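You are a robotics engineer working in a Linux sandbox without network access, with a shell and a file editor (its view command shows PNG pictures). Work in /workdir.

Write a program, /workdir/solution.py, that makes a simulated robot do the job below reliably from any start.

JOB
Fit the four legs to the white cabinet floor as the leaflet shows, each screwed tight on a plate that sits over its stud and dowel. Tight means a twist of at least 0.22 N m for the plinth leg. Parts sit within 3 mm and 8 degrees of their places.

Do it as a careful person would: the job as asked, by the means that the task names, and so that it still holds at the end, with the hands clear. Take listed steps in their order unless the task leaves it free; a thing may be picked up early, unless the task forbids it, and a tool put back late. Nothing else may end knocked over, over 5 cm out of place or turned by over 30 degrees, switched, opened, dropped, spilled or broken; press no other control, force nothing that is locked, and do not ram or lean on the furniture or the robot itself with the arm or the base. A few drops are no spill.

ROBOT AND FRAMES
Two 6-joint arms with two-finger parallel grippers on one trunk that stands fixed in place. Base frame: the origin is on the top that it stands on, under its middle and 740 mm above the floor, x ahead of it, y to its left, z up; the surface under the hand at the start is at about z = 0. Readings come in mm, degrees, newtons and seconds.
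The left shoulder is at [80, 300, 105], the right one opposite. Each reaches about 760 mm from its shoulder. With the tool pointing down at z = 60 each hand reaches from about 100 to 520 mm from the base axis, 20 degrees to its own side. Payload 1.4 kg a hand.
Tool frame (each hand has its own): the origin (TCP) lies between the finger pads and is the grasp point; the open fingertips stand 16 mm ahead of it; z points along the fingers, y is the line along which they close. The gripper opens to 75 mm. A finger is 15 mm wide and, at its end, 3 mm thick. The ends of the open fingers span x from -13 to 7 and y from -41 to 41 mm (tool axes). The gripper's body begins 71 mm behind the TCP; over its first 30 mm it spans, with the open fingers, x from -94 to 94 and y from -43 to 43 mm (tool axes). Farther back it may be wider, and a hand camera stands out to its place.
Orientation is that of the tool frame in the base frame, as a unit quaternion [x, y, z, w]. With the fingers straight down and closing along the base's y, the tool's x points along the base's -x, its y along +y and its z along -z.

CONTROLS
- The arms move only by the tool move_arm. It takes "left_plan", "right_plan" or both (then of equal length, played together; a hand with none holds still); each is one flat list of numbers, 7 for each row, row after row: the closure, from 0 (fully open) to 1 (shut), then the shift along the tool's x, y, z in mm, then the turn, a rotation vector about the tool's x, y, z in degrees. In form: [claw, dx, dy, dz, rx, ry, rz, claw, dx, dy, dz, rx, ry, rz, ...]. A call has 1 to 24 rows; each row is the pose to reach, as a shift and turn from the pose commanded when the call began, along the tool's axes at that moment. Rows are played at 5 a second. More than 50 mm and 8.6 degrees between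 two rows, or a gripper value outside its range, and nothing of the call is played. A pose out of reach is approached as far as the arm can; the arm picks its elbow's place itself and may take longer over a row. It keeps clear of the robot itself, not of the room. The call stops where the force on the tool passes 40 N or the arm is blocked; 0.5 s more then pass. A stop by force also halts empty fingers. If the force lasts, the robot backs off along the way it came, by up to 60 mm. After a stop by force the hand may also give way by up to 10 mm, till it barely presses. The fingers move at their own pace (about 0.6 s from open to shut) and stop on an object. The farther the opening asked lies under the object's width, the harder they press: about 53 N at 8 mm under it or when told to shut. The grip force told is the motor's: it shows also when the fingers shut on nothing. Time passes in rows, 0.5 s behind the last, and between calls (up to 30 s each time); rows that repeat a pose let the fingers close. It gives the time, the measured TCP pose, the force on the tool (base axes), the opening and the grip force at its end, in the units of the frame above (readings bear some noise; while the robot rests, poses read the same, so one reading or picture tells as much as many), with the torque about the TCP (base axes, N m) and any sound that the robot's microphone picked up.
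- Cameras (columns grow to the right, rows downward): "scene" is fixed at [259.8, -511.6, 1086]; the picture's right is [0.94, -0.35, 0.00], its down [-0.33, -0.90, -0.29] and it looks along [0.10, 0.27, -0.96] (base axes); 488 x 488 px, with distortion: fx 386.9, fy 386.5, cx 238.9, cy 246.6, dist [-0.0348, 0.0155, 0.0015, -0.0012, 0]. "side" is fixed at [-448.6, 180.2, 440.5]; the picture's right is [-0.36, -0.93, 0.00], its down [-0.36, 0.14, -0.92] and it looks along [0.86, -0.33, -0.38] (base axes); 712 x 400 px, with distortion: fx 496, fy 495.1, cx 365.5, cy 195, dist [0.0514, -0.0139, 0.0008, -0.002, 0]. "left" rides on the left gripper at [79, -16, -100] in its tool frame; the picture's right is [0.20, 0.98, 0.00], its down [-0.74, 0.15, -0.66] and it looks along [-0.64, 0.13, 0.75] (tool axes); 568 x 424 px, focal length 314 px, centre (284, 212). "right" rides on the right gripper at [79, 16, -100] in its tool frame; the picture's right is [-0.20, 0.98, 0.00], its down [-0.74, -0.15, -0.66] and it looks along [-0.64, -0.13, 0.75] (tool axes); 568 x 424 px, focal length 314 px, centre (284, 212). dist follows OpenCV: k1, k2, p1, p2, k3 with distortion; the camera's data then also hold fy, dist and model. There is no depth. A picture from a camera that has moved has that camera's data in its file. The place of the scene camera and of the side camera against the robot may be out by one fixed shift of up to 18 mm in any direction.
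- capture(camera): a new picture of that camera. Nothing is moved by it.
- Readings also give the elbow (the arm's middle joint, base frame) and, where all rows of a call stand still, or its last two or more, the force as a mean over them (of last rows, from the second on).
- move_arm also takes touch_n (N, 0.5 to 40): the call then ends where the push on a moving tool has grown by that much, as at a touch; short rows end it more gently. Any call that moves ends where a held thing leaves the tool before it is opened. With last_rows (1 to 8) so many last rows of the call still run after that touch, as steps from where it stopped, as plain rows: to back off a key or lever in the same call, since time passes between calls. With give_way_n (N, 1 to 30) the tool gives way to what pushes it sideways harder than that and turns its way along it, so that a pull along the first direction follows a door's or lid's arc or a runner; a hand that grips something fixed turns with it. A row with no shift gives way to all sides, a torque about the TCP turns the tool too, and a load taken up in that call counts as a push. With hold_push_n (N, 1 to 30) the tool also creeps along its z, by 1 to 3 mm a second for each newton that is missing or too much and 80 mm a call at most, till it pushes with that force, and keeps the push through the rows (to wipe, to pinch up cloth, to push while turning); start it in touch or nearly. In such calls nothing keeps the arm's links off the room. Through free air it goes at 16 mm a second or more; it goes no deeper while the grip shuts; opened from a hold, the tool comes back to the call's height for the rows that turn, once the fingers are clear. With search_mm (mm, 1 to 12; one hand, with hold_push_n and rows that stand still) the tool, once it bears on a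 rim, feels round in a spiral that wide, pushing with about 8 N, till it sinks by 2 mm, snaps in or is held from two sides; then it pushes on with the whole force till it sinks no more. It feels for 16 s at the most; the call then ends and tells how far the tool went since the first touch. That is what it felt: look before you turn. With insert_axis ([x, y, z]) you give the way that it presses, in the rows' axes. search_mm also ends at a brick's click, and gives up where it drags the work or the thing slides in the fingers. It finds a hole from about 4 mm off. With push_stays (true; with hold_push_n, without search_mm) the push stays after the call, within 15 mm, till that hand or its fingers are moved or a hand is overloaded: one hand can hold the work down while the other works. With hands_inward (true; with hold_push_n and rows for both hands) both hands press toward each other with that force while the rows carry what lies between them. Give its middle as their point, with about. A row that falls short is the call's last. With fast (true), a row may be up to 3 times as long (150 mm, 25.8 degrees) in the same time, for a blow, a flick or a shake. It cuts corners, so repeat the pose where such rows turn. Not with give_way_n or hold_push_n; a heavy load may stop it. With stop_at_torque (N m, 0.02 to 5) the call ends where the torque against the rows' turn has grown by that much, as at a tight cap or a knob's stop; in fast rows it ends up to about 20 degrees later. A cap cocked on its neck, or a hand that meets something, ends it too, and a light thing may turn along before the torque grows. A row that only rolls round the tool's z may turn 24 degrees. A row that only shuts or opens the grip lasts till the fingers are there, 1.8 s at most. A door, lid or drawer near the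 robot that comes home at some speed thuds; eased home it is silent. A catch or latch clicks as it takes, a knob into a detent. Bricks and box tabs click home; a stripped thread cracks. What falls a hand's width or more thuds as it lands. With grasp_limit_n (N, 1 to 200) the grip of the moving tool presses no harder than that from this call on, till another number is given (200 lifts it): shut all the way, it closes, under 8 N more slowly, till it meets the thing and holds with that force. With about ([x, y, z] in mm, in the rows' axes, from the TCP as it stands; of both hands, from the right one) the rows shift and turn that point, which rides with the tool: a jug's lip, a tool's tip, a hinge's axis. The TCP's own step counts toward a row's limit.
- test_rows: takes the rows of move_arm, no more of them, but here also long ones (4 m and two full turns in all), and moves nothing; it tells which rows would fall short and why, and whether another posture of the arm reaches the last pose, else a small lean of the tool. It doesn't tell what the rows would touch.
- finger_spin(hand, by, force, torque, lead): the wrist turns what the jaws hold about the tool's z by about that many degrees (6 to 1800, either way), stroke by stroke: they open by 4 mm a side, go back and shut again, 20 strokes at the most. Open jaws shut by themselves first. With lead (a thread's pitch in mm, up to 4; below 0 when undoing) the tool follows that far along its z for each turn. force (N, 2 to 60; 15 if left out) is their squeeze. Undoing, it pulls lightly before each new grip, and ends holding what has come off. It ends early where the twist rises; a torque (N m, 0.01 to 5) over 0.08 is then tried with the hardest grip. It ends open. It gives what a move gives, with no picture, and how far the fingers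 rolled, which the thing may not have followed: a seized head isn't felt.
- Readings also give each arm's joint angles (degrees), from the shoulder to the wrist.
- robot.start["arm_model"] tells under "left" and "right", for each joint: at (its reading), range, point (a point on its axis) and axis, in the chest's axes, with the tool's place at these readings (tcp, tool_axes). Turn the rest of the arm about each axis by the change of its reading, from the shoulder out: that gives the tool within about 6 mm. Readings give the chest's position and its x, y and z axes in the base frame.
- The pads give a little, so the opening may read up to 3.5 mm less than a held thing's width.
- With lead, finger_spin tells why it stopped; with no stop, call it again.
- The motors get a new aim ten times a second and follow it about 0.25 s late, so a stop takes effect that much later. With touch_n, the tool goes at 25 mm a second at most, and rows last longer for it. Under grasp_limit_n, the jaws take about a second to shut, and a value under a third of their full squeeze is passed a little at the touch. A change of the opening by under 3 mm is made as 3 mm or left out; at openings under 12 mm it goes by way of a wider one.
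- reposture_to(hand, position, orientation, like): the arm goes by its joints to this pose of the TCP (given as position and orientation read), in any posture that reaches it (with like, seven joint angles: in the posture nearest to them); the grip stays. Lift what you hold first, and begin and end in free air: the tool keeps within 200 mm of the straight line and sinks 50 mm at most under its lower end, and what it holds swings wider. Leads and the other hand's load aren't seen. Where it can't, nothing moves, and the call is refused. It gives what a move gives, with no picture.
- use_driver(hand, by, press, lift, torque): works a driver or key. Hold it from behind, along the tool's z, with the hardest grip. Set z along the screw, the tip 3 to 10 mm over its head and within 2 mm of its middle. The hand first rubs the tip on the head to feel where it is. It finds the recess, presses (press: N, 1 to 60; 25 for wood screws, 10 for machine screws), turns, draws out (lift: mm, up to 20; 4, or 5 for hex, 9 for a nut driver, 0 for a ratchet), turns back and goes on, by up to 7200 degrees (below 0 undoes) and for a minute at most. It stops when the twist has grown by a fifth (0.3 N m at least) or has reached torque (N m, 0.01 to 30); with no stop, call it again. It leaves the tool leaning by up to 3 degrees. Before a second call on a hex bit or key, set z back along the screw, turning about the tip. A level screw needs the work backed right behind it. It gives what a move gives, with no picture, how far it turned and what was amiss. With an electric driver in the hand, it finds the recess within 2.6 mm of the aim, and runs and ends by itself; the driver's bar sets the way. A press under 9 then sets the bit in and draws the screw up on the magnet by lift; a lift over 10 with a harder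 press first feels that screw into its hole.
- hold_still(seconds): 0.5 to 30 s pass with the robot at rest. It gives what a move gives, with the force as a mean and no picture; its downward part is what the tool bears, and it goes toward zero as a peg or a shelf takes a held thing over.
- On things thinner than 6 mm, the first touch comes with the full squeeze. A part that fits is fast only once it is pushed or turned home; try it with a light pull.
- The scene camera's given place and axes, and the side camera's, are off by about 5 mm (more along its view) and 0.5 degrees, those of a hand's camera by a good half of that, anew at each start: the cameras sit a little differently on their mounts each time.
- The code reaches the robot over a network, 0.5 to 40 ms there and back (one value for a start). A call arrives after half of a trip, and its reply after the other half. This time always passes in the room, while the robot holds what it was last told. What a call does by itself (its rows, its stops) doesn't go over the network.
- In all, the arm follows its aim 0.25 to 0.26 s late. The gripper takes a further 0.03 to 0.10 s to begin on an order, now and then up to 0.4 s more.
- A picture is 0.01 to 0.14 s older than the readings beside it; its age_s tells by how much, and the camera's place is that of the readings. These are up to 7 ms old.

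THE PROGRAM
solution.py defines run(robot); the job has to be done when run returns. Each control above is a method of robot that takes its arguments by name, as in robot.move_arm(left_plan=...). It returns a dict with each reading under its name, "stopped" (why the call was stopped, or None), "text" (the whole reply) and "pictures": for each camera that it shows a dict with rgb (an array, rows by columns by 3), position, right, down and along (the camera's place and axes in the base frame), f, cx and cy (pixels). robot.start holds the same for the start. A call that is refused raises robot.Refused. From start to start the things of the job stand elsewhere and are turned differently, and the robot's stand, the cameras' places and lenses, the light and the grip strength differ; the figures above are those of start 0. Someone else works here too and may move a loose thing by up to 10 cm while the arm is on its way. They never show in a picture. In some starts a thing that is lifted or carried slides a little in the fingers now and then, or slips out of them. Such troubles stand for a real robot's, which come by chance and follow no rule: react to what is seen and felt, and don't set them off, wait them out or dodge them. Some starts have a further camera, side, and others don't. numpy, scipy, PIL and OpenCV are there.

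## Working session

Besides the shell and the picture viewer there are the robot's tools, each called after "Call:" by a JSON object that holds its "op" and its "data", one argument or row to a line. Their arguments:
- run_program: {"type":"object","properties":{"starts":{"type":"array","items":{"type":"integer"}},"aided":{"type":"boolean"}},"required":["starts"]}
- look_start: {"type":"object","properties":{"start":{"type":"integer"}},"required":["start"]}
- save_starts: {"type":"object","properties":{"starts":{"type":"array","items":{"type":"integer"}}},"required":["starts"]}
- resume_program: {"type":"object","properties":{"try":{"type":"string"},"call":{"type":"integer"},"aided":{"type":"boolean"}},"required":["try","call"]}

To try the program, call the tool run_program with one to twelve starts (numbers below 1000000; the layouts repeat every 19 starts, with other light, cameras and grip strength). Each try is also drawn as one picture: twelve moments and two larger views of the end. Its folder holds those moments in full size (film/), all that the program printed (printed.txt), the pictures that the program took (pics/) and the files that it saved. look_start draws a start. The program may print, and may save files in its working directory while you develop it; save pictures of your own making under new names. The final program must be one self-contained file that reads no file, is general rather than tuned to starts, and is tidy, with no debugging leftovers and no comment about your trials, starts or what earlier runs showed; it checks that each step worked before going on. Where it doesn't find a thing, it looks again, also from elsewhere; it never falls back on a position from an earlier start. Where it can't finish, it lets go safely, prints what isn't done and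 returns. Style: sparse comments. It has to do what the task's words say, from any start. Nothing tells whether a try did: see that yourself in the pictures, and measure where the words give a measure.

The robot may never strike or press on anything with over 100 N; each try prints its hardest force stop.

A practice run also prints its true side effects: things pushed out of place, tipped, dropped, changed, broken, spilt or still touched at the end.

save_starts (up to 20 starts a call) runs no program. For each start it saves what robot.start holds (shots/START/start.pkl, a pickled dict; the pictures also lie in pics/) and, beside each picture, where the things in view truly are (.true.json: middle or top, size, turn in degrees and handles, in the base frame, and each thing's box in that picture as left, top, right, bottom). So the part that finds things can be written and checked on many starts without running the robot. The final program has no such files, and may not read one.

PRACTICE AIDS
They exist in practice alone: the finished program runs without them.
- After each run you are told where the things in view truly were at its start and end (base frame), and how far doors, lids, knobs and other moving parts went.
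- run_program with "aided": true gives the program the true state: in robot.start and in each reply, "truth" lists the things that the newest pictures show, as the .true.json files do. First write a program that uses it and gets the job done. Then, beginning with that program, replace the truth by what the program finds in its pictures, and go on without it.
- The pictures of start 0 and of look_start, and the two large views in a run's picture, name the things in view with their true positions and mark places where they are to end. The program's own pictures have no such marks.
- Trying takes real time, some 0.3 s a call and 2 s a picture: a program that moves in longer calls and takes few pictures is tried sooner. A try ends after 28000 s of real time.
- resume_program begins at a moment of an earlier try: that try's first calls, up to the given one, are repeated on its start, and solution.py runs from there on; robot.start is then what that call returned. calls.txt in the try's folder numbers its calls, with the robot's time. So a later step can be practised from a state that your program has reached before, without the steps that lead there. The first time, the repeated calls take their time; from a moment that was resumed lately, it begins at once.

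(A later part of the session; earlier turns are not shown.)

```bash
cd /workdir && cat src/b_vision.py
```

```text
# ---------------------------------------------------------------- pictures

def sample(image, uv, outside=0):
    uv = np.asarray(uv, np.float32)
    flat = uv.reshape(-1, uv.shape[-2], 2)
    return cv2.remap(image, flat, None, cv2.INTER_LINEAR, borderValue=outside).reshape(uv.shape[:-1])


def hull(uv):
    """Indices of the convex outline's corners, and its edges' outward normals."""
    index = cv2.convexHull(uv.astype(np.float32), returnPoints=False)[:, 0]
    edge = np.roll(uv[index], -1, 0) - uv[index]
    normal = np.c_[edge[:, 1], -edge[:, 0]] / np.maximum(norm(edge), 1e-9)[:, None]
    return index, normal * np.sign(np.sum(normal * (uv[index] - uv[index].mean(0))))


def fill(mask, uv, value=1):
    corners = cv2.convexHull(np.clip(uv, -4000, 4000).astype(np.float32))
    cv2.fillConvexPoly(mask, np.round(corners * 16).astype(np.int32), value, shift=4)


def grown(mask, pixels):
    return cv2.dilate(mask, cv2.getStructuringElement(cv2.MORPH_ELLIPSE, (2 * pixels + 1, 2 * pixels + 1)))


@dataclass
class Fit:
    pose: np.ndarray
    match: float            # share of the visible outline that lies on an edge
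    seen: float             # share of the outline that is visible
    information: np.ndarray


class View:
    """A picture, where it was taken from, and which of its pixels are covered."""

    def __init__(self, picture, pose=None):
        self.picture, self.rgb = picture, picture["rgb"].astype(np.float32)
        self.focal = np.array([picture["f"], picture.get("fy", picture["f"])])
        self.centre = np.array([picture["cx"], picture["cy"]])
        self.dist = picture.get("dist")
        axes = np.array([picture["right"], picture["down"], picture["along"]], float).T
        self.pose = frame(rotation(rotvec(axes)), picture["position"]) if pose is None else pose
        self.covered = np.zeros(self.rgb.shape[:2], np.uint8)
        self.level = float(np.percentile(self.rgb[..., 0], 75))

    def local(self, P):
        return (P - self.pose[:3, 3]) @ self.pose[:3, :3]

    def project(self, P):
        X = self.local(P)
        xy = X[..., :2] / np.maximum(X[..., 2:], 5)
        if self.dist is not None:
            k1, k2, p1, p2 = self.dist[:4]
            x, y = xy[..., 0], xy[..., 1]
            r = np.minimum(x * x + y * y, 1.5)
            bend = np.stack([2 * p1 * x * y + p2 * (r + 2 * x * x), p1 * (r + 2 * y * y) + 2 * p2 * x * y], -1)
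            xy = xy * (1 + k1 * r + k2 * r * r)[..., None] + bend
        return xy * self.focal + self.centre

    def cover(self, solids, pixels):
        mask = np.zeros_like(self.covered)
        for P in solids:
            P = P[self.local(P)[:, 2] > 5]
            if len(P) > 2:
                fill(mask, self.project(P))
        self.covered = self.covered | grown(mask, pixels)

    def visible(self, P):
        uv = self.project(P)
        inside = ((uv > 2) & (uv < np.array(self.covered.shape[::-1]) - 3)).all(-1)
        return inside & (self.local(P)[..., 2] > 20) & (sample(self.covered, uv) == 0)

    def shows(self, part):
        return self.visible(np.vstack(part.solids())).mean() > 0.8

    def whiteness(self):
        red, blue = cv2.blur(self.rgb[..., 0], (3, 3)), cv2.blur(self.rgb[..., 2], (3, 3))
        ratio = blue / (red + 5)
        wood = np.percentile(ratio[red > 0.7 * self.level], 8)
        return np.clip((ratio - wood - 0.13) / 0.1, 0, 1) * np.clip((red / self.level - 0.55) / 0.2, 0, 1)

    def outline(self, shape, M):
        """Points on the shape's outline, the way from dark to bright across it in the picture, and their weights."""
        points, normals, weights, hulls = [np.zeros((0, 3))], [np.zeros((0, 2))], [np.zeros(0)], []
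        for k, P in enumerate(shape.solids):
            P = apply(M, P)
            if self.local(P)[:, 2].min() > 20:
                uv = self.project(P)
                index, normal = hull(uv)
                hulls.append((k, P[index], uv[index], normal))
        for k, P, uv, normal in hulls:
            run = np.r_[0, np.cumsum(norm(np.roll(uv, -1, 0) - uv))]
            at = np.arange(0, run[-1] - 1e-3, np.clip(run[-1] / 50, 1.2, 3))
            i = np.searchsorted(run, at, "right") - 1
            X = P[i] + (np.roll(P, -1, 0) - P)[i] * ((at - run[i]) / np.diff(run)[i])[:, None]
            beyond, free = self.project(X) + 1.5 * normal[i], np.ones(len(X), bool)
            for other, _, corners, sides in hulls:
                if other != k:
                    free &= (beyond @ sides.T - np.sum(corners * sides, 1)).max(1) > 0.8
            points.append(X[free]), normals.append(normal[i][free])
            weights.append(np.full(free.sum(), shape.trust[k] if shape.trust else 1.0))
        if shape.rims:
            P, way = shape.rims(point(inv(M), self.pose[:3, 3]))
            uv = self.project(apply(M, P))
            along = self.project(apply(M, P + np.cross(way, UP))) - uv
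            normal = np.c_[along[:, 1], -along[:, 0]] / np.maximum(norm(along), 1e-9)[:, None]
            normal *= np.sign(np.sum(normal * (self.project(apply(M, P + way)) - uv), 1))[:, None]
            points.append(apply(M, P)), normals.append(normal), weights.append(np.ones(len(P)))
        return np.vstack(points), np.vstack(normals), np.concatenate(weights)

    def edges(self, shape, uv, normal, reach):
        """How far along its normal the nearest sharp edge lies from each point, and how clear it is (0 to 1)."""
        image = np.ascontiguousarray(self.rgb[..., shape.channel])
        t = np.arange(-reach - 3.5, reach + 3.6, 0.5)
        line = uv[:, None] + t[:, None] * normal[:, None]
        along = np.c_[-normal[:, 1], normal[:, 0]][:, None]
        profile = sum(sample(image, line + k * along, np.nan) for k in (-1.5, -0.5, 0.5, 1.5)) / 4
        at = [profile[:, 6 + k:len(t) - 6 + k] for k in range(-6, 7)]
        rise = np.nan_to_num(at[8] - at[4] + at[7] - at[5])
        sharp = np.nan_to_num((rise - 0.4 * (at[12] - at[0])) / (at[6] + 0.15 * self.level)) * np.sign(rise)
        sharp *= np.where(rise > 0, 1, shape.reversed) * (sample(self.covered, line[:, 6:-6]) == 0)
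        a, b, c = np.abs(rise[:, :-2]), np.abs(rise[:, 1:-1]), np.abs(rise[:, 2:])
        clear = np.tanh(np.maximum(sharp[:, 1:-1] - 0.04, 0) / 0.25) * (b >= np.maximum(a, c))
        k = np.arange(len(uv)), (clear * np.exp(-0.5 * (t[7:-7] / reach) ** 2)).argmax(1)
        return t[7:-7][k[1]] + 0.25 * np.clip((a - c)[k] / np.minimum((a - 2 * b + c)[k], -1e-6), -1, 1), clear[k]

    def slopes(self, P, normal, pivot):
        """Pixels that each outline point moves along its normal per unit of a twist about the pivot."""
        X = self.local(P)
        n = normal * self.focal / X[:, 2:]
        g = np.c_[n, -np.sum(n * X[:, :2], 1) / X[:, 2]] @ self.pose[:3, :3].T
        return np.c_[g, np.cross(P - pivot, g)]

    def fit(self, shape, M, sigma, reaches=(8, 4, 2, 2), pivot=(0, 0, 0), prior=None):
        """Pull the shape's outline onto the picture's edges, staying within about sigma of the prior."""
        to_pivot, stiffness = shift(*pivot), np.diag(1 / sigma ** 2)
        prior, now = (M if prior is None else prior) @ to_pivot, M @ to_pivot
        for reach in reaches:
            P, normal, weight = self.outline(shape, now @ inv(to_pivot))
            seen = self.visible(P) if len(P) else np.zeros(0, bool)
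            if seen.sum() < 12:
                return Fit(M, 0.0, 0.0, np.zeros((6, 6)))
            P, normal, weight = P[seen], normal[seen], weight[seen]
            offset, clear = self.edges(shape, self.project(P), normal, reach)
            J, pull, step = self.slopes(P, normal, now[:3, 3]), between(now, prior), np.zeros(6)
            for scale in (reach, reach / 2, reach / 4, reach / 4):
                w = weight * clear / (1 + ((offset - J @ step) / scale) ** 2) ** 2
                information = J.T @ (J * w[:, None])
                step = np.linalg.solve(information + stiffness, J.T @ (w * offset) + stiffness @ pull)
            now = moved(now, step)
        match = np.average(np.minimum(2 * clear, 1) * (np.abs(offset - J @ step) < 1), weights=weight)
        return Fit(now @ inv(to_pivot), float(match), float(seen.mean()), information)

    def align(self, image, inner, outer, M, sigma, rng, about=None, rounds=7, tries=500):
        """Search round M for the pose at which the image is high at the inner points and low at the outer ones."""
        about = M if about is None else about
        P, n = apply(inv(about) @ M, np.r_[inner, outer]), len(inner)
        mean, cov = np.zeros(6), np.eye(6)
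        for _ in range(rounds):
            x = rng.multivariate_normal(mean, cov, tries)
            X = apply(moved(about, x * sigma), P)
            seen, value = self.visible(X), sample(image, self.project(X))
            seen = seen[:, :n] & seen[:, n:]
            score = np.sum((value[:, :n] - value[:, n:]) * seen, 1) / (seen.sum(1) + 0.05 * n)
            best = np.argsort(0.004 * np.sum(x * x, 1) - score)[:tries // 12]
            mean, cov = x[best].mean(0), np.cov(x[best].T) * 1.5 + 1e-6 * np.eye(6)
        return moved(about, mean * sigma) @ inv(about) @ M, float(score[best].mean())


class Plan:
    """A picture laid out on a level plane, on a grid of square cells."""

    def __init__(self, view, low, high, z, cell):
        self.view, self.low, self.z, self.cell = view, np.asarray(low, float), z, cell
        size = np.ceil((np.asarray(high) - low) / cell).astype(int)
        self.xy = grid(*map(np.arange, size[::-1]))[:, ::-1].reshape(size[1], size[0], 2) * cell + low
        P = np.dstack([self.xy, np.full(self.xy.shape[:2], float(z))])
        self.uv, self.seen = view.project(P), view.visible(P)

    def take(self, image):
        step = np.median(norm(np.diff(self.uv, axis=1))[self.seen[:, 1:]]) if self.seen[:, 1:].any() else 1
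        return sample(cv2.GaussianBlur(image, (0, 0), step / 2.5) if step > 1.5 else image, self.uv)

    def darkness(self):
        warm = self.take(2 * self.view.rgb[..., 0] - self.view.rgb[..., 2]) * self.seen
        smooth, size = cv2.GaussianBlur(warm, (0, 0), 5 / self.cell), np.ones((2 * int(40 / self.cell) + 1,) * 2)
        around = np.maximum(cv2.erode(cv2.dilate(smooth, size), size), 0.5 * self.view.level)
        return np.where(self.seen, np.clip((0.72 - warm / around) / 0.3, 0, 1), 0.4).astype(np.float32)

    def stencil(self, solids, xy, half):
        """Weights that sum up the solids' shadow on the plane, less a band round it."""
        eye, mask = self.view.pose[:3, 3], np.zeros((2 * half + 1,) * 2, np.uint8)
        for P in solids:
            on_plane = eye + (P - eye) * ((self.z - eye[2]) / np.minimum(P[:, 2:] - eye[2], -1))
            fill(mask, (on_plane[:, :2] - xy) / self.cell + half)
        inside = 1 - grown(1 - mask, 1) / 2 - (1 - mask) / 2
        band = grown(mask, 3) - mask
        return (inside / max(inside.sum(), 1) - band / max(band.sum(), 1)).astype(np.float32)


@dataclass(eq=False)
class Part:
    kind: str
    pose: np.ndarray
    score: float = 1.0
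    failures: int = 0
    bad_grips: list = field(default_factory=list)

    @property
    def shape(self):
        return PLATE if self.kind == "plate" else LEG

    @property
    def core(self):
        return (0, 0, 9) if self.kind == "plate" else (0, 0, LEG_LENGTH / 2)

    @property
    def middle(self):
        return point(self.pose, self.core)

    @property
    def upright(self):
        return self.pose[2, 2] > 0.9

    @property
    def balls(self):
        if self.kind == "plate":
            return np.r_[np.c_[ring(17, 9, n=6), np.full(6, 9)], [(TAIL + 5, 0, 5, 6)]]
        return np.r_[[(0, 0, z, 15) for z in (13, 33, 53)], np.c_[ring(15, FOOT_AT, n=6), np.full(6, 9)]]

    def solids(self):
        return [apply(self.pose, P) for P in self.shape.solids]

    def spine(self):
        return apply(self.pose, [(0, 0, 9), (20, 0, 4)] if self.kind == "plate" else grid([0], [0], [10, 30, 50, 72]))

    def distance(self, other):
        return norm(self.spine()[:, None, :2] - other.spine()[None, :, :2]).min()

    def resembles(self, other):
        return self.kind == other.kind and norm(self.spine()[:, :2] - other.spine()[:, :2]).max() < 10


def refine(view, part, close, reaches):
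    """Fit a part that rests on something; a close view also tells its height and tilt."""
    if not close:
        sigma = spread((15, 15, 0.5), (0.5, 0.5, 20))
    elif part.upright:
        sigma = spread((10, 10, 3), (1.5, 1.5, 15))
    else:
        sigma = spread((10, 10, 6), (10, 10, 15))
    return view.fit(part.shape, part.pose, sigma, reaches, part.core)


def snap(view, part, sigma, rng, tries=10):
    """The best fit of a part from several first guesses round its supposed pose."""
    core = shift(*part.core)
    guesses = moved(part.pose @ core, np.r_[np.zeros((1, 6)), rng.normal(0, 0.7, (tries - 1, 6))] * sigma) @ inv(core)
    fits = [view.fit(part.shape, M, sigma, (9, 6, 3, 2, 2), part.core, part.pose) for M in guesses]
    return max(fits, key=lambda fit: fit.match * fit.seen ** 0.3)


def find_parts(view, low, high, floor, close, cell=3.0, half=24, slack=9):
    """All plates and legs in a stretch of the bench; floor(xy) is the height that they rest on."""
    border = (half + slack) * cell
    plan = Plan(view, np.asarray(low) - border, np.asarray(high) + border, 14, cell)
    dark = plan.darkness()
    blob = cv2.GaussianBlur(dark, (0, 0), 9 / cell) - cv2.GaussianBlur(dark, (0, 0), 36 / cell)
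    peaks = (blob > 0.22) & (blob >= cv2.dilate(blob, np.ones((11, 11)))) & plan.seen
    edge, found = half + slack, []
    for row, col in np.argwhere(peaks[edge:-edge, edge:-edge]) + edge:
        window, xy = dark[row - edge:row + edge + 1, col - edge:col + edge + 1], plan.xy[row, col]
        for kind, place, turns in (("plate", standing, 24), ("leg", leg_lying, 24), ("leg", standing, 1)):
            tried = []
            for yaw in np.arange(turns) * 15 * DEG:
                stencil = plan.stencil(Part(kind, place(xy, yaw, floor(xy))).solids(), xy, half)
                _, score, _, at = cv2.minMaxLoc(cv2.matchTemplate(window, stencil, cv2.TM_CCORR))
                tried.append((score, place(xy + (np.array(at) - slack) * cell, yaw, floor(xy))))
            for k, (score, pose) in enumerate(tried):
                best_nearby = max(tried[(k + j) % turns][0] for j in range(-4, 5))
                if score >= max(best_nearby, max(t[0] for t in tried) - 0.08, 0.33):
                    fit = refine(view, Part(kind, pose), close, (10, 6, 3, 2, 2) if close else (3, 2, 1.5))
                    if fit.seen > 0.45 and fit.match > 0.45:
                        found.append(Part(kind, fit.pose, score * fit.match))
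    parts = []
    for part in sorted(found, key=lambda p: -p.score):
        if all(part.distance(other) > 26 for other in parts):
            parts.append(part)
    return parts


def find_board(view):
    """The white rectangle on the bench, its x pointing away from the robot."""
    white = view.whiteness()
    plan = Plan(view, (-150, -900), (900, 900), BOARD_TOP, 6)
    seen, level = plan.seen.astype(np.float32), plan.take(white) * plan.seen
    x, y = np.meshgrid(*[np.arange(-40, 41) * plan.cell] * 2)
    best = (0, None)
    for yaw in np.arange(-90, 90, 3) * DEG:
        c, s = math.cos(yaw), math.sin(yaw)
        out = np.maximum(np.abs(c * x + s * y) - 110, np.abs(c * y - s * x) - 165)
        means = []
        for mask in (out < -40, (out < 0) & (out > -25), (out > 4) & (out < 28)):
            kernel = (mask / mask.sum()).astype(np.float32)
            means.append(cv2.filter2D(level, -1, kernel) / (cv2.filter2D(seen, -1, kernel) + 0.1))
        _, score, _, (col, row) = cv2.minMaxLoc(np.minimum(means[0], means[1]) - means[2])
        if score > best[0]:
            best = (score, frame(spin(2, yaw), np.r_[plan.xy[row, col], BOARD_TOP]))
    if best[0] < 0.5:
        return None
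    fit = view.fit(board_shape(), best[1], spread((20, 20, 10), (0.3, 0.3, 5)), (5, 3, 2, 1.5))
    return fit.pose if fit.match > 0.5 and fit.seen > 0.4 else None


def snap_board(view, M, sigma, about, rng):
    """Lay the board on the white patch that its expected place overlaps most."""
    expected = np.zeros_like(view.covered)
    fill(expected, view.project(apply(M, grid((-110, 110), (-165, 165), [0]))))
    labels = cv2.connectedComponents(1 - grown((view.whiteness() < 0.5).astype(np.uint8), 2))[1]
    patch = labels == np.bincount(labels[(expected > 0) & (labels > 0)], minlength=2).argmax()
    patch = cv2.GaussianBlur(grown(patch.astype(np.uint8), 2).astype(np.float32), (0, 0), 2)
    rim, way = rectangle_rim(110, 165, 22)
    inner, outer = (np.vstack([rim + s * d * way for d in (4, 14, 32, 60)]) for s in (1, -1))
    return max((view.align(patch, inner, outer, M, sigma, rng, about, 10) for _ in range(2)), key=lambda t: t[1])[0]


def leaflet_face(M):
    """The pose of the printed face, for a leaflet whose lower edge has its middle at M."""
    return M @ frame(spin(1, LEAFLET_LEAN - math.pi / 2)) @ shift(LEAFLET_SIZE[1] / 2, 0, 0)


def find_leaflet(view, board, rng):
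    white = cv2.GaussianBlur(view.whiteness(), (0, 0), 1.5)
    rim, way = rectangle_rim(LEAFLET_SIZE[1] / 2, LEAFLET_SIZE[0] / 2, 12)
    inner, outer = (apply(leaflet_face(np.eye(4)), rim + d * way) for d in (6, -9))
    tries = [view.align(white, inner, outer, board @ shift(x, y, -BOARD_TOP), spread((25, 30, 0), (0, 0, 7)), rng)
             for x in (170, 230) for y in (-60, 0, 60)]
    return max(tries, key=lambda t: t[1])[0]
```

```bash
cd /workdir && cat src/c_arm.py src/d_room.py
```

```text
# ---------------------------------------------------------------- one arm

FULL_OPENING = 75.0
# What the readings miss: the base's shift, joint offsets, sag per N m of three joints, the camera's mount.
ERROR_GUESS = np.r_[np.zeros(9), np.array([0.06, 0.2, 0.15]) * DEG, np.zeros(6)]
ERROR_SPREAD = np.r_[15, 15, 1.5, np.full(6, 2.5 * DEG), np.array([0.06, 0.15, 0.2]) * DEG, spread(3, 0.3)]


def bend(errors, q):
    return errors[3:9] + gravity_torques(q) * np.r_[0, errors[9:12], 0, 0]


def whitener(fit, pivot, sigma):
    """Weights for a fitted pose that is also uncertain by sigma about the pivot."""
    lever = np.eye(6)
    lever[:3, 3:] = np.cross(np.eye(3), fit.pose[:3, 3] - pivot).T
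    cov = inv(fit.information / 6 + np.diag(spread(50, 10) ** -2)) + lever @ np.diag(sigma ** 2) @ lever.T
    return np.linalg.cholesky(inv(cov)).T


class Arm:
    """Poses and joint angles are true ones here, as far as the arm's errors are known."""

    def __init__(self, robot, side):
        self.robot, self.side, self.reply = robot, side, robot.start
        self.errors, self.board_sightings, self.finger_sightings = ERROR_GUESS, [], []
        self.calibrated = False
        self.gap = FULL_OPENING
        self.part, self.hold, self.width = None, None, 0.0
        self.nominal_mount = camera_mount(side)
        self.aim_q = self.read_q

    def read(self, name):
        return np.asarray(self.reply[f"{self.side}_{name}"], float)

    @property
    def read_pose(self):
        return frame(Rotation.from_quat(self.read("orientation")).as_matrix(), self.read("position"))

    @property
    def read_q(self):
        return inverse(SHOULDER[self.side], self.read_pose)

    @property
    def base(self):
        return SHOULDER[self.side] + self.errors[:3]

    @property
    def q(self):
        q = self.read_q
        return q + bend(self.errors, q)

    @property
    def pose(self):
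        return forward(self.base, self.q)

    @property
    def aim(self):
        return forward(self.base, self.aim_q + bend(self.errors, self.aim_q))

    @property
    def load(self):
        """The pose of the part in the hand."""
        return self.pose @ self.hold

    @property
    def mount(self):
        return moved(self.nominal_mount, self.errors[12:])

    @property
    def opening(self):
        return float(self.read("opening"))

    def as_read(self, q):
        return q - bend(self.errors, q - bend(self.errors, q))

    def solve(self, M):
        return inverse(self.base, M)

    def play_left(self, q):
        """The least angle that any joint has left before its limit."""
        q = self.as_read(q)
        return np.minimum(q - LOWER, UPPER - q).min(-1)

    def balls(self, q, opening=None, load=True):
        joints, M = skeleton(self.base, q)
        hand = hand_balls(self.side, self.opening if opening is None else opening)
        if load and self.part:
            hand = np.r_[hand, carried(self.hold, self.part.balls)]
        return np.concatenate([carried(M, hand), link_balls(joints, q)], -2)

    def hand_solids(self):
        body = grid((-96, 12), (-50, 50), (-68, -100))
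        return [apply(self.pose, P) for P in finger_solids(self.opening) + [body]]

    def solids(self):
        links = solids_of(np.r_[[np.r_[self.base - 85 * UP, 45]], self.balls(self.q)[-10:]])
        hand = solids_of(carried(self.pose, hand_balls(self.side, self.opening)[-5:]))
        return ([np.r_[a, b] for a, b in zip(links, links[1:])] + [np.vstack(hand[:2]), np.vstack(hand[2:])]
                + self.hand_solids() + [self.base + grid((-38, 38), (-102, 102), (-105, -101))])

    # moving

    def play(self, poses, touching=False, **options):
        """Go through the poses. In free air the rows count from the measured pose, which makes up for what
        the soft arm trails by; in touch they count from the last aim, so that no push builds up."""
        q = self.as_read(self.solve(np.array(poses)))
        if not touching:
            self.aim_q = self.read_q
        for i in range(0, len(q), 24):
            rows = forward(SHOULDER[self.side], np.vstack([self.aim_q, q[i:i + 24]]))
            self.send(inv(rows[0]) @ rows[1:], **options)
            self.aim_q = self.read_q if self.reply["stopped"] else q[i:i + 24][-1]
            if self.part and self.opening < self.width - 9:
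                raise Dropped(f"the {self.part.kind} slipped out of the {self.side} hand")
            if self.reply["stopped"]:
                return False
        return True

    def send(self, steps, **options):
        claws = np.full(len(steps), np.clip(1 - self.gap / 75.6, 0, 1))
        rows = np.c_[claws, steps[:, :3, 3], rotvec(steps[:, :3, :3]) / DEG]
        self.reply = self.robot.move_arm(**{f"{self.side}_plan": rows.ravel().tolist()}, **options)
        if self.reply["stopped"]:
            debug("STOP", self.side, None, (), self.reply["stopped"], self.reply["t"], self.read("ft_force"), self.read("torque"))

    def line(self, M, step=20.0, **options):
        here = self.aim if options.get("touching") else self.pose
        twist = between(here, M)
        n = max(1, math.ceil(norm(twist[:3]) / step), math.ceil(norm(twist[3:]) / (6 * DEG)))
        return self.play(moved(here, np.outer(np.arange(1, n + 1) / n, twist)), **options)

    def follow(self, goal):
        """Go straight to these joint angles, starting and ending slowly."""
        poses = forward(self.base, np.linspace(self.q, goal, 300))
        steps = between(poses[:-1], poses[1:])
        run = np.r_[0, np.cumsum(np.maximum(norm(steps[:, :3]) / 42, norm(steps[:, 3:]) / (7 * DEG)))]
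        rows = np.arange(1, math.ceil(run[-1]) + 3)
        marks = np.cumsum(np.minimum(1, 0.34 * np.minimum(rows, rows[::-1])))
        return self.play(poses[np.minimum(np.searchsorted(run, marks * run[-1] / marks[-1]), len(poses) - 1)])

    def settle(self, M, mm=0.8, degrees=0.6, tries=6):
        for _ in range(tries):
            off = between(self.pose, M)
            if norm(off[:3]) < mm and norm(off[3:]) < degrees * DEG:
                break
            if not self.line(M):
                return False
        return norm(between(self.pose, M)[:3]) < 4 * mm + 2

    def set_gap(self, gap):
        self.gap = gap
        self.send(np.eye(4)[None])

    # seeing

    def look(self):
        self.reply = self.robot.hold_still(seconds=0.5)
        return self.view_of(self.robot.capture(camera=self.side)["pictures"][self.side])

    def view_of(self, picture):
        view = View(picture, self.pose @ self.mount)
        view.cover(self.hand_solids(), 5 if self.finger_sightings else 16)
        return view

    def sight_fingers(self, view):
        """Learn the camera's mount from the fingertips' outline."""
        tips = View(view.picture, self.mount)
        tips.covered[265:] = 1
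        shape = Shape(finger_solids(self.opening)[:4])
        fit = tips.fit(shape, np.eye(4), spread(4, 0.3), (16, 10, 6, 3, 2, 2))
        if fit.match > 0.7:
            self.finger_sightings.append((inv(self.mount) @ fit.pose, whitener(fit, 0, spread(0.7, 2))))
            self.reckon()
        return fit

    def sight_board(self, view, fit, board):
        weights = whitener(fit, self.pose[:3, 3], spread(0.8, 0.25))
        self.board_sightings.append((self.read_q, inv(view.pose) @ fit.pose, weights, board))
        self.reckon()

    def misfits(self, errors):
        mount, out = moved(self.nominal_mount, errors[12:]), [(errors - ERROR_GUESS) / ERROR_SPREAD]
        if self.board_sightings:
            q, seen, weights, board = map(np.array, zip(*self.board_sightings))
            tool = forward(SHOULDER[self.side] + errors[:3], q + bend(errors, q))
            out.append((weights @ between(board, tool @ mount @ seen)[..., None]).ravel())
        if self.finger_sightings:
            seen, weights = map(np.array, zip(*self.finger_sightings))
            out.append((weights @ between(np.eye(4), mount @ seen)[..., None]).ravel())
        return np.concatenate(out)

    def reckon(self):
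        self.errors = least_squares(self.misfits, self.errors, x_scale=ERROR_SPREAD, loss="soft_l1", f_scale=2).x


# ---------------------------------------------------------------- keeping clear

CLUTTER = 28.0      # things lower than this are not looked for
TIP_BALLS = 14


def block(M, half, radius=0.0):
    """A box about M's origin, widened sideways by radius; a cylinder if it has no width of its own."""
    return inv(M), np.array(half, float), radius


def upright_cylinder(M, radius, low, high):
    return block(M @ shift(0, 0, (low + high) / 2), (0, 0, (high - low) / 2), radius)


def pedestal(arm):
    return upright_cylinder(frame(p=arm.base), 45, -105, 45)


def part_blocks(part):
    if part.kind == "leg":
        return [upright_cylinder(part.pose, 15, 0, 68), upright_cylinder(part.pose, 24, 68, LEG_LENGTH)]
    return [upright_cylinder(part.pose, 19, 0, PLATE_HEIGHT), block(part.pose @ shift(8, 0, 2), (14, 0, 2), 24)]


def gaps_to(balls, blocks, limit=60.0):
    """Each ball's distance from the nearest block, up to a limit."""
    flat = balls.reshape(-1, 4).astype(np.float32)
    gaps = np.full(len(flat), limit, np.float32)
    for to_local, half, radius in blocks:
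        to_local = to_local.astype(np.float32)
        beyond = np.abs(to_local[:3, :3] @ flat[:, :3].T + to_local[:3, 3:]) - half[:, None].astype(np.float32)
        near = np.flatnonzero(beyond.max(0) < flat[:, 3] + (radius + limit))
        x, y, z = np.maximum(beyond[:, near], 0)
        gaps[near] = np.minimum(gaps[near], np.hypot(np.maximum(np.hypot(x, y) - radius, 0), z) - flat[near, 3])
    return gaps.reshape(balls.shape[:-1])


class Room:
    """What is known of the things around the robot."""

    def __init__(self, arms, rng):
        self.arms, self.rng = arms, rng
        self.board = self.leaflet = None
        self.loose, self.mistaken = [], []
        self.fitted = {"plate": {}, "leg": {}}

    def things(self):
        return self.loose + [part for parts in self.fitted.values() for part in parts.values()]

    def board_shape(self):
        plated = list(self.fitted["plate"])
        return board_shape([i for i in range(len(SEATS)) if i not in plated], plated)

    def missing(self, kind):
        return len(SEATS) - len(self.fitted[kind])

    def candidates(self, kind):
        """The likeliest loose parts of a kind, as many as are still needed."""
        return sorted((part for part in self.loose if part.kind == kind), key=lambda p: -p.score)[:self.missing(kind)]

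    def mistaken_near(self, part):
        """How often a close look has found nothing where this part seems to be."""
        return sum(part.resembles(other) for other in self.mistaken)

    def floor(self, xy):
        local = apply(inv(self.board), np.concatenate([xy, 0 * xy[..., :1]], -1).reshape(-1, 3))
        return BOARD_TOP * (np.abs(local[:, :2]) < (110, 165)).all(1).reshape(np.shape(xy)[:-1])

    def on_bench(self, p):
        return (np.abs(point(inv(self.board), p)[:2]) < (420, 690)).all()

    def leaflet_solid(self):
        return apply(leaflet_face(self.leaflet), grid(*[(-size / 2, size / 2) for size in LEAFLET_SIZE[::-1]], [0]))

    def blocks(self, arm, without=(), other_arm=True):
        B = self.board
        blocks = [block(B @ shift(0, 0, -9), (110, 165, 9)),
                  block(B @ shift(1000, 0, 0), (510, 2000, 2000)), block(B @ shift(0, -1520, 0), (2000, 500, 2000)),
                  block(leaflet_face(self.leaflet) @ shift(0, 0, -60), (LEAFLET_SIZE[1] / 2, LEAFLET_SIZE[0] / 2, 64))]
        blocks += [block(B @ shift(0, y, -6), (36, 15, 12)) for y in (-180, 180)]
        blocks += [upright_cylinder(B @ S, 5, 0, STUD_HEIGHT) for S in SEATS]
        blocks += [upright_cylinder(B @ S @ shift(TAIL, 0, 0), 4, 0, 10) for S in SEATS]
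        blocks += [b for part in self.things() if part not in without for b in part_blocks(part)]
        robot = [POST + np.r_[arm.errors[:3], 0]]
        for other in self.arms:
            if other is not arm:
                blocks.append(upright_cylinder(frame(p=other.base), 55, -105, 60))
                if other_arm:
                    robot.append(other.balls(other.q)[[0, 1, 20, 21, 28, 34, 40, 41, *range(-10, 0)]] + (0, 0, 0, 15))
        return blocks + [upright_cylinder(frame(p=b[:3]), b[3], -0.8 * b[3], 0.8 * b[3]) for b in np.vstack(robot)]

    def clearance(self, arm, q, blocks):
        """How far the arm and its load keep from everything, low clutter included."""
        balls = arm.balls(q)
        hand = balls[..., :-10, :]
        own = gaps_to(hand, [pedestal(arm)]).min(-1)
        return np.minimum(np.minimum(gaps_to(balls, blocks), balls[..., 2] - balls[..., 3] - CLUTTER).min(-1), own)

    def route(self, arm, goal, margin):
        """Corners of a free way from the arm's joint angles to the goal's, or None."""
        blocks, start = self.blocks(arm), arm.q
        ends = self.clearance(arm, np.array([start, goal]), blocks)

        def free(corners):
            q = np.vstack([np.linspace(a, b, 2 + int(np.abs(b - a).max() / (2 * DEG)))
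                           for a, b in zip(corners, corners[1:])])
            run = np.r_[0, np.cumsum(norm(np.diff(forward(arm.base, q)[:, :3, 3], axis=0)))]
            needed = np.minimum(margin, np.minimum(ends[0] + 0.15 * run, ends[1] + 0.15 * (run[-1] - run)) - 3)
            return (self.clearance(arm, q, blocks) >= needed).all()

        if free([start, goal]):
            return [start, goal]
        for attempt in range(900):
            size = (6 + attempt / 8) * DEG
            lift = np.array([0, -1, 0.3, 0.5, 0, 0]) * size * self.rng.uniform(0.2, 1.3, (2, 1))
            along = np.sort(self.rng.uniform(0, 1, (2, 1)), 0) if attempt % 2 else np.array([[0], [1]])
            vias = start + (goal - start) * along + lift + self.rng.normal(0, 0.4 * size, (2, 6))
            corners = [start, *np.clip(vias, LOWER + 8 * DEG, UPPER - 8 * DEG), goal]
            if free(corners):
                return next((c for c in (corners[:2] + corners[3:], corners[:1] + corners[2:]) if free(c)), corners)
        return None
```

```bash
cd /workdir && cat src/e_look.py src/f_plan.py
```

```text
# ---------------------------------------------------------------- finding things

FOLDED = np.array([0, -25, 100, 78, 0, 0]) * DEG
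PARKING = (100, 138, 62, 20, -20)


class Surveyor:
    """Finds the things, moves the arms about, and calibrates them on the board."""

    def __init__(self, robot):
        self.robot, self.rng = robot, np.random.default_rng(0)
        self.arms = [Arm(robot, side) for side in SHOULDER]
        self.room = Room(self.arms, self.rng)
        self.scene_pose = None

    def go(self, arm, q):
        for margin in (25, 25, 15) if arm.calibrated else (45, 45, 30):
            corners = self.room.route(arm, q, margin)
            if corners and all(arm.follow(corner) for corner in corners[1:]):
                return
        raise Failed(f"no free way for the {arm.side} arm")

    def go_to(self, arm, M):
        q = arm.solve(M)
        if arm.play_left(q) < -3 * DEG:
            raise Failed(f"the {arm.side} arm does not reach")
        self.go(arm, q)

    def park(self, arm, first=PARKING[0]):
        """Fold the arm up, turned outward by the first of these angles that is free."""
        blocks = self.room.blocks(arm)
        for turn in (first,) + PARKING:
            q = FOLDED + np.r_[turn * DEG * (1 if arm.side == "left" else -1), np.zeros(5)]
            if self.room.clearance(arm, q, blocks) > 50:
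                if np.abs(arm.q - q).max() > 8 * DEG:
                    self.go(arm, q)
                return

    def scene_view(self, picture=None):
        view = View(picture or self.robot.capture(camera="scene")["pictures"]["scene"], self.scene_pose)
        view.cover(solids_of(POST) + [P for arm in self.arms for P in arm.solids()], 4)
        return view

    def find_board(self, view):
        """Fix the board's place and the leaflet's, and set the scene camera right against the board."""
        seen = find_board(view)
        if seen is None:
            return False
        if self.room.board is None:
            self.room.board = frame(spin(2, heading(seen[:3, 0])), np.r_[seen[:2, 3], BOARD_TOP])
        self.scene_pose = view.pose = self.room.board @ inv(seen) @ view.pose
        self.room.leaflet = find_leaflet(view, self.room.board, self.rng)
        return True

    def first_look(self):
        view = self.scene_view(self.robot.start["pictures"]["scene"])
        for turn in (None,) + PARKING[:2]:
            if self.find_board(view):
                break
            for arm in self.arms:
                out = arm.q[0] if turn is None else turn * DEG * (1 if arm.side == "left" else -1)
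                arm.follow(FOLDED + np.r_[out, np.zeros(5)])
            view = self.scene_view()
        if self.room.board is None and not self.find_board(view):
            raise Failed("the cabinet floor was not found")
        self.survey(view)
        for turn in PARKING[:4]:
            self.overview(turn, again=turn == PARKING[0])
            if all(sum(part.score > 0.42 for part in self.room.candidates(kind)) == len(SEATS) for kind in KINDS):
                break

    def overview(self, turn=PARKING[0], again=False):
        """Survey the bench with the arms parked."""
        for arm in self.arms:
            self.park(arm, turn)
        view = self.scene_view()
        if again:
            self.find_board(view)
        self.survey(view)

    def survey(self, view, close=False):
        """Bring the list of loose parts up to date as far as the view shows them."""
        room = self.room
        fitted = [part for parts in room.fitted.values() for part in parts.values()]
        view.cover([room.leaflet_solid()] + [P for part in fitted for P in part.solids()], 2)
        corners = apply(room.board, grid((-420, 420), (-690, 690), [0]))[:, :2]
        if close:
            corners = view.pose[:2, 3] + grid((-450, 450), (-450, 450))
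        found = [part for part in find_parts(view, corners.min(0), corners.max(0), room.floor, close)
                 if room.on_bench(part.middle) and part.score > 0.3 and room.mistaken_near(part) < 2]
        for old in list(room.loose):
            new = min(found, key=old.distance, default=None)
            if new and old.distance(new) < 26:
                if old.resembles(new) or (new.score < old.score and not view.shows(old)):
                    old.score = max(old.score, new.score)
                    found.remove(new)
                else:
                    room.loose.remove(old)
            elif view.shows(old) and not close:
                room.loose.remove(old)
        room.loose += found
        debug("survey", None, view, [(p.shape, p.pose) for p in room.loose], [(p.kind, *p.middle[:2].round().tolist(), round(p.score, 2)) for p in room.loose])

    def further_looks(self):
        """Look over the bench from one place after another, pausing after each look."""
        for turn in PARKING[:4]:
            self.overview(turn)
            yield
        for arm in self.arms:
            self.make_ready(arm)
            for k, (out, tilt) in enumerate(((150, 0), (330, 0), (450, 20))):
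                for turn in np.arange(-120, 121, 48)[::(-1) ** k] * DEG:
                    M = frame(spin(2, turn), arm.base) @ frame(spin(1, math.pi - tilt * DEG), (out, 0, 90))
                    q = arm.solve(M)
                    if arm.play_left(q) > 0 and self.room.clearance(arm, q, self.room.blocks(arm)) > 35:
                        self.go(arm, q)
                        self.survey(arm.look(), close=True)
                        yield

    def make_ready(self, arm):
        for other in self.arms:
            if other is not arm:
                self.park(other)
        if not arm.calibrated:
            self.calibrate(arm)

    def sight_board(self, arm, view, doubt=1.0):
        """The board as this view shows it, or None. The arm learns from it."""
        room, M, believed = self.room, self.room.board, arm.pose
        view.cover([P for part in room.loose + list(room.fitted["leg"].values()) for P in part.solids()], 3)
        if doubt > 1:
            M = snap_board(view, M, doubt * spread((5, 5, 3), 0.7), arm.pose, self.rng)
        fit = view.fit(room.board_shape(), M, spread(6, 1.5), (12, 8, 4, 2, 2))
        debug("board", arm.side, view, [(room.board_shape(), fit.pose)], fit.match, fit.seen,
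              between(room.board, fit.pose) / spread(1, 1))
        if fit.match < 0.78 or fit.seen < (0.35 if doubt > 1 else 0.12):
            return None
        arm.sight_board(view, fit, room.board)
        return arm.pose @ inv(believed) @ fit.pose

    def board_viewpoints(self, arm, n=6000):
        """Free joint angles from which the hand's camera sees much of the board, and how much."""
        room, rng = self.room, self.rng
        R = (spin(2, heading(room.board[:3, 3] - arm.base) + rng.uniform(-0.7, 0.7, n))
             @ spin(1, math.pi - rng.uniform(-15, 60, n) * DEG) @ spin(0, rng.uniform(-0.5, 0.5, n))
             @ spin(2, rng.uniform(-2, 2, n)))
        sight = R @ arm.mount[:3, :3] @ np.array([0, -0.25, 0.97])
        eye = room.board[:3, 3] + rng.normal(0, 30, (n, 3)) * (1, 1, 0) - sight * rng.uniform(230, 380, (n, 1))
        q = arm.solve(frame(R, eye - R @ arm.mount[:3, 3]))
        q = q[(arm.play_left(q) > 5 * DEG) & (sight[:, 2] < -0.55)]
        q = q[room.clearance(arm, q, room.blocks(arm)) > 45]
        X = apply(inv(forward(arm.base, q) @ arm.mount) @ room.board, rectangle_rim(110, 165, 20)[0])
        x, y = X[..., 0] / np.maximum(X[..., 2], 1), X[..., 1] / np.maximum(X[..., 2], 1)
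        between_fingers = (np.abs(x + 0.05 * (1 if arm.side == "left" else -1)) < 0.22) & (y < 0.35)
        return q, ((np.abs(x) < 0.83) & (y > -0.6) & ((y < 0.25 * np.abs(x) - 0.15) | between_fingers)).mean(1)

    def calibrate(self, arm, doubts=(5, 3, 2, 1.5, 1.5, 1.2, 1.2)):
        q, share = self.board_viewpoints(arm)
        if len(q) < len(doubts):
            raise Failed(f"the {arm.side} hand cannot look at the board")
        good, used = share >= min(0.5, np.quantile(share, 0.7)), []
        q, share = q[good], share[good]
        arm.gap, arm.board_sightings = FULL_OPENING, []
        for _ in range(2 * len(doubts)):
            novelty = np.min([norm((q - u) * (1, 1, 1, 1, 1.5, 0.5)) for u in used] + [np.ones(len(q))], 0)
            best = np.argmax(novelty + share - 0.15 * np.abs(q - arm.q).max(1))
            used.append(q[best])
            self.go(arm, q[best])
            view = arm.look()
            arm.sight_fingers(view)
            self.sight_board(arm, arm.view_of(view.picture), doubts[len(arm.board_sightings)])
            if len(arm.board_sightings) == len(doubts):
                arm.calibrated = True
                debug("calibrated", arm.side, None, (), arm.errors / np.r_[1, 1, 1, [DEG] * 9, spread(1, 1)], np.abs(arm.misfits(arm.errors)).max())
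                return
        raise Failed(f"the {arm.side} hand's camera does not find the board")


# ---------------------------------------------------------------- choosing grips

@dataclass(eq=False)
class Grip:
    """The tool leans by tilt, and the pads meet the part's axis at this height, so deep ahead of the TCP."""
    tilt: float
    height: float
    depth: float
    width: float
    gap: float
    cost: float

    def __post_init__(self):
        R = spin(1, math.pi - self.tilt)
        self.pose = frame(R, self.height * UP - R @ (-1, 0, self.depth))


def clears_foot(grip):
    foot = part_blocks(Part("leg", np.eye(4)))[1:]
    hand = carried(grip.pose, hand_balls("left", grip.width + 1))
    return gaps_to(hand if grip.width < FOOT_WIDTH else hand[28:], foot).min() > 3


USUAL_GRIPS = {
    "plate": [Grip(t, 7 + 6 * (math.cos(t) + abs(math.sin(t))), 9, BOSS_WIDTH, 62, 0.6 * abs(t))
              for t in np.array([0, 10, 20, 30, 38, 43, 46, 49, -10, -20, -30]) * DEG],
    "leg": [Grip(t, FOOT_AT, 4, FOOT_WIDTH, 70, 0.3 * (t < 0))
            for t in np.array([0, 8, 16, 24, 32, 40, 47, 54, 61, 68, 82, 97, 110, 120,
                               -8, -16, -45, -52, -60, -68, -82, -97, -110]) * DEG]}
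# For a leg that lies far off or close to something: with the fingertips, or by the tube.
SPARE_GRIPS = list(filter(clears_foot, (
    Grip(t, height, depth, width, width + room, cost) for t in np.arange(-129, 146, 3) * DEG if abs(t) > 25 * DEG
    for height, depth, width, room, cost in (
        (FOOT_AT, 10, FOOT_WIDTH, 16, 1.0), (38, 6, TUBE_WIDTH, 18, 0.6), (50, 10.5, TUBE_WIDTH, 13, 1.4),
        (32, 10.5, TUBE_WIDTH, 13, 1.5), (14, 10.5, TUBE_WIDTH, 13, 1.8)))))
TURNS, FINE_TURNS = np.arange(24) * 15 * DEG, np.arange(72) * 5 * DEG
LIFT, BACK_OFF = 38.0, 45.0
STEP_COST = 3.0


def backed_off(M, distance):
    """The tool drawn back and up, along the plane of its fingers."""
    y, z = M[..., :3, 1], M[..., :3, 2]
    away = UP - y * y[..., 2:] - 0.7 * z
    return frame(M[..., :3, :3], M[..., :3, 3] + distance * away / norm(away)[..., None])


def lifted(arm, M):
    """The tool raised, and drawn in a little where the arm is stretched."""
    out = (M[..., :3, 3] - arm.base) * (1, 1, 0)
    inward = np.clip((norm(out) - 590) / 3, 0, 25) / norm(out)
    return frame(M[..., :3, :3], M[..., :3, 3] + LIFT * UP - out * inward[..., None])


def shortfall(value, least, ample):
    share = np.clip((ample - value) / (ample - least), 0, None)
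    return np.where(share > 1, np.inf, share ** 2 + 4 * np.minimum(share, 1) ** 8)


def longest_run(ok):
    """First index and length of the longest stretch of true values round a circle."""
    best, length = (0, 0), 0
    for i in range(2 * len(ok)):
        length = min(length + 1, len(ok)) if ok[i % len(ok)] else 0
        best = max(best, ((i - length + 1) % len(ok), length), key=lambda run: run[1])
    return best


@dataclass
class Move:
    """One arm takes a part and puts it on a seat or, for another grip, on the board."""
    cost: float
    arm: Arm
    part: Part
    grip: Grip
    take: np.ndarray        # the tool's pose in the part's frame
    target: np.ndarray
    seat: object = None


class Planner:
    def __init__(self, room):
        self.room = room

    def strain(self, arm, part, tools, gap, slack=0.0, in_and_out=True):
        """How awkward each tool pose is, with the way in and out; infinite if it can't be had."""
        blocks = self.room.blocks(arm, [part], other_arm=False)
        ways = [tools, backed_off(tools, BACK_OFF), lifted(arm, tools)] if in_and_out else [tools]
        q = arm.solve(np.array(ways))
        cost = shortfall(arm.play_left(q).min(0) / DEG + slack, 1, 14)
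        ok = np.isfinite(cost)
        balls = arm.balls(q[0][ok], np.broadcast_to(gap, ok.shape)[ok], load=False)
        height = balls[..., 2] - balls[..., 3] + slack
        cost[ok] += shortfall(height[:, TIP_BALLS:].min(1), 3, 20) + shortfall(height[:, TIP_BALLS:].min(1), -40, CLUTTER + 20)
        for way in q[:2]:
            ok = np.isfinite(cost)
            balls = arm.balls(way[ok], np.broadcast_to(gap, ok.shape)[ok], load=False)
            gaps = np.minimum(gaps_to(balls, blocks, 25), balls[..., 2] - balls[..., 3]) + slack
            own = gaps_to(balls[:, :-10], [pedestal(arm)], 25).min(1) + slack
            cost[ok] += (shortfall(gaps[:, :TIP_BALLS].min(1), 0, 8)
                         + shortfall(np.minimum(gaps[:, TIP_BALLS:].min(1), own), 3, 22))
        return cost

    def grip_costs(self, arm, part, poses, grips, turns=TURNS):
        """Costs by the part's pose, the grip and the grip's turn about the part's axis."""
        tools = np.asarray(poses)[:, None, None] @ about_z(turns) @ np.array([g.pose for g in grips])[:, None]
        cost = self.strain(arm, part, tools, [[g.gap] for g in grips]) + [[g.cost] for g in grips]
        return cost + (0.25 * (1 + np.cos(turns)) if part.kind == "plate" else 3 * tools[..., 2, 1] ** 2)

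    def take_costs(self, arm, part, grips):
        turns = TURNS if part.kind == "plate" else FINE_TURNS
        cost = self.grip_costs(arm, part, [part.pose], grips, turns)[0] + (0 if arm.calibrated else 1.5)
        tools = part.pose @ about_z(turns) @ np.array([g.pose for g in grips])[:, None]
        for bad in part.bad_grips:
            unlike = norm(tools[..., :3, 3] - bad[:3, 3]) / 30 + norm(tools[..., :3, 1:3] - bad[:3, 1:3]).sum(-1) / 0.8
            cost += 2.5 * np.exp(-unlike ** 2)
        return cost

    def stroke(self, arm, leg, pose, take):
        """From which turn of the leg, and how far clockwise, the hand can screw it in its final pose."""
        tools = pose @ about_z(FINE_TURNS) @ take
        first, length = longest_run(self.strain(arm, leg, tools, 70, in_and_out=False) < 1.5)
        turns = FINE_TURNS[first] + np.arange(length) * FINE_TURNS[1]
        turns = turns[max(0, length - 37) // 2:][:37]
        return (turns[-1], turns[-1] - turns[0]) if length else (0.0, 0.0)

    def goals(self, kind):
        room = self.room
        seats = [i for i in range(len(SEATS)) if i not in room.fitted[kind]]
        return seats, [raised(room.board @ SEATS[i], PLATE_HEIGHT if kind == "leg" else 0) for i in seats]

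    def goal_costs(self, arm, part, poses):
        grips = USUAL_GRIPS[part.kind]
        cost = self.grip_costs(arm, part, poses, grips)
        if part.kind == "leg":
            for k, g in np.ndindex(cost.shape[:2]):
                tilt = abs(grips[g].tilt)
                start, span = self.stroke(arm, part, poses[k], grips[g].pose) if tilt < 35 * DEG else (0, 0)
                behind = (start - TURNS + 1e-6) % (2 * math.pi)
                cost[k, g] += np.where((behind < span - 40 * DEG) & (span > 55 * DEG), 0.5 * behind, np.inf)
                cost[k, g] += 2 / max(span, 0.1) + 3 * tilt + 20 * max(tilt - 25 * DEG, 0)
        return cost + (0 if arm.calibrated else 1.5)

    def stages(self, part):
        """Free places on the board where the part can be put down."""
        B, place = self.room.board, standing if part.kind == "plate" else leg_lying
        poses = [place(p, turn, BOARD_TOP) for p in apply(B, grid((-60, 0, 60), (-32, 32), [0])) for turn in TURNS[::2]]
        if part.kind == "leg":
            spots = np.r_[grid((-70, 0, 70), (-40, 0, 40), [0]), grid([0], (-120, -80, 80, 120), [0])]
            poses += list(frame(p=apply(B, spots)))
        poses = np.array(poses)
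        others = [b for other in self.room.things() if other is not part for b in part_blocks(other)]
        others += [upright_cylinder(B @ S, 5, 0, STUD_HEIGHT) for S in SEATS]
        return poses[gaps_to(carried(poses, part.balls), others).min(-1) > 12]

    def resting_place(self, arm):
        """Where the part can be put down as it is now held, or None."""
        poses = self.stages(arm.part)[:, None] @ about_z(TURNS if arm.part.kind == "leg" else TURNS[:1])
        cost = self.strain(arm, arm.part, poses @ inv(arm.hold), arm.width + 20) + 3 * (poses @ inv(arm.hold))[..., 2, 1] ** 2
        return poses.reshape(-1, 4, 4)[cost.argmin()] if np.isfinite(cost).any() else None

    def best_move(self, arm, part, grips, here, there, poses, seats=None):
        """A leg is round, so the grip's turn may differ between taking it and putting it down."""
        total = there + (here.min(-1, keepdims=True) if part.kind == "leg" else here)
        k, g, put = np.unravel_index(total.argmin(), total.shape)
        turn = FINE_TURNS[here[g].argmin()] if part.kind == "leg" else TURNS[put]
        return Move(total.min() + STEP_COST, arm, part, grips[g], about_z(turn) @ grips[g].pose,
                    poses[k] @ about_z(TURNS[put] - turn), seats and seats[k])

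    def plan(self, part):
        """The first move of the easiest way to get the part onto a free seat, or None."""
        arms, usual = self.room.arms, USUAL_GRIPS[part.kind]
        seats, goals = self.goals(part.kind)
        here = {arm: self.take_costs(arm, part, usual) for arm in arms}
        at_goal = {arm: self.goal_costs(arm, part, goals) for arm in arms}
        moves = [self.best_move(arm, part, usual, here[arm], at_goal[arm], goals, seats) for arm in arms]
        stages = self.stages(part)
        if len(stages) and min(move.cost for move in moves) > 2 * STEP_COST + 1:
            at_stage = {arm: self.grip_costs(arm, part, stages, usual) for arm in arms}
            onward = self.onward_costs(part, at_stage, at_goal)[:, None, None]
            for arm in arms:
                moves.append(self.best_move(arm, part, usual, here[arm], at_stage[arm] + onward, stages))
                if part.kind == "leg" and not part.upright:
                    spare = self.take_costs(arm, part, SPARE_GRIPS)
                    best = np.argsort(spare.min(-1))[:12]
                    grips = [SPARE_GRIPS[g] for g in best]
                    there = self.grip_costs(arm, part, stages, grips) + onward
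                    moves.append(self.best_move(arm, part, grips, spare[best], there, stages))
        move = min(moves, key=lambda move: move.cost)
        return move if np.isfinite(move.cost) else None

    def onward_costs(self, part, at_stage, at_goal):
        """What it takes to get the part from each stage to a seat, by one more stage at most."""
        def by_grip(cost):
            return cost.min(-1) if part.kind == "leg" else cost.reshape(len(cost), -1)

        onward = np.array([np.inf])
        for _ in range(2):
            rest = {arm: np.r_[by_grip(at_goal[arm]), by_grip(cost) + onward[:, None]].min(0) for arm, cost in at_stage.items()}
            onward = STEP_COST + np.min([(by_grip(cost) + rest[arm]).min(1) for arm, cost in at_stage.items()], 0)
        return onward

    def next_move(self, kind):
        """Parts near the board go first, while it is still empty; awkward ones wait till their neighbours are gone."""
        def rank(part):
            ease = min(self.take_costs(arm, part, USUAL_GRIPS[kind]).min() for arm in self.room.arms)
            on_board = self.room.floor(part.middle[:2]) > 0
            return min(ease, 4) + norm(part.middle - self.room.board[:3, 3]) / 150 + 2 * part.failures - 6 * on_board

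        return next(filter(None, map(self.plan, sorted(self.room.candidates(kind), key=rank))), None)
```

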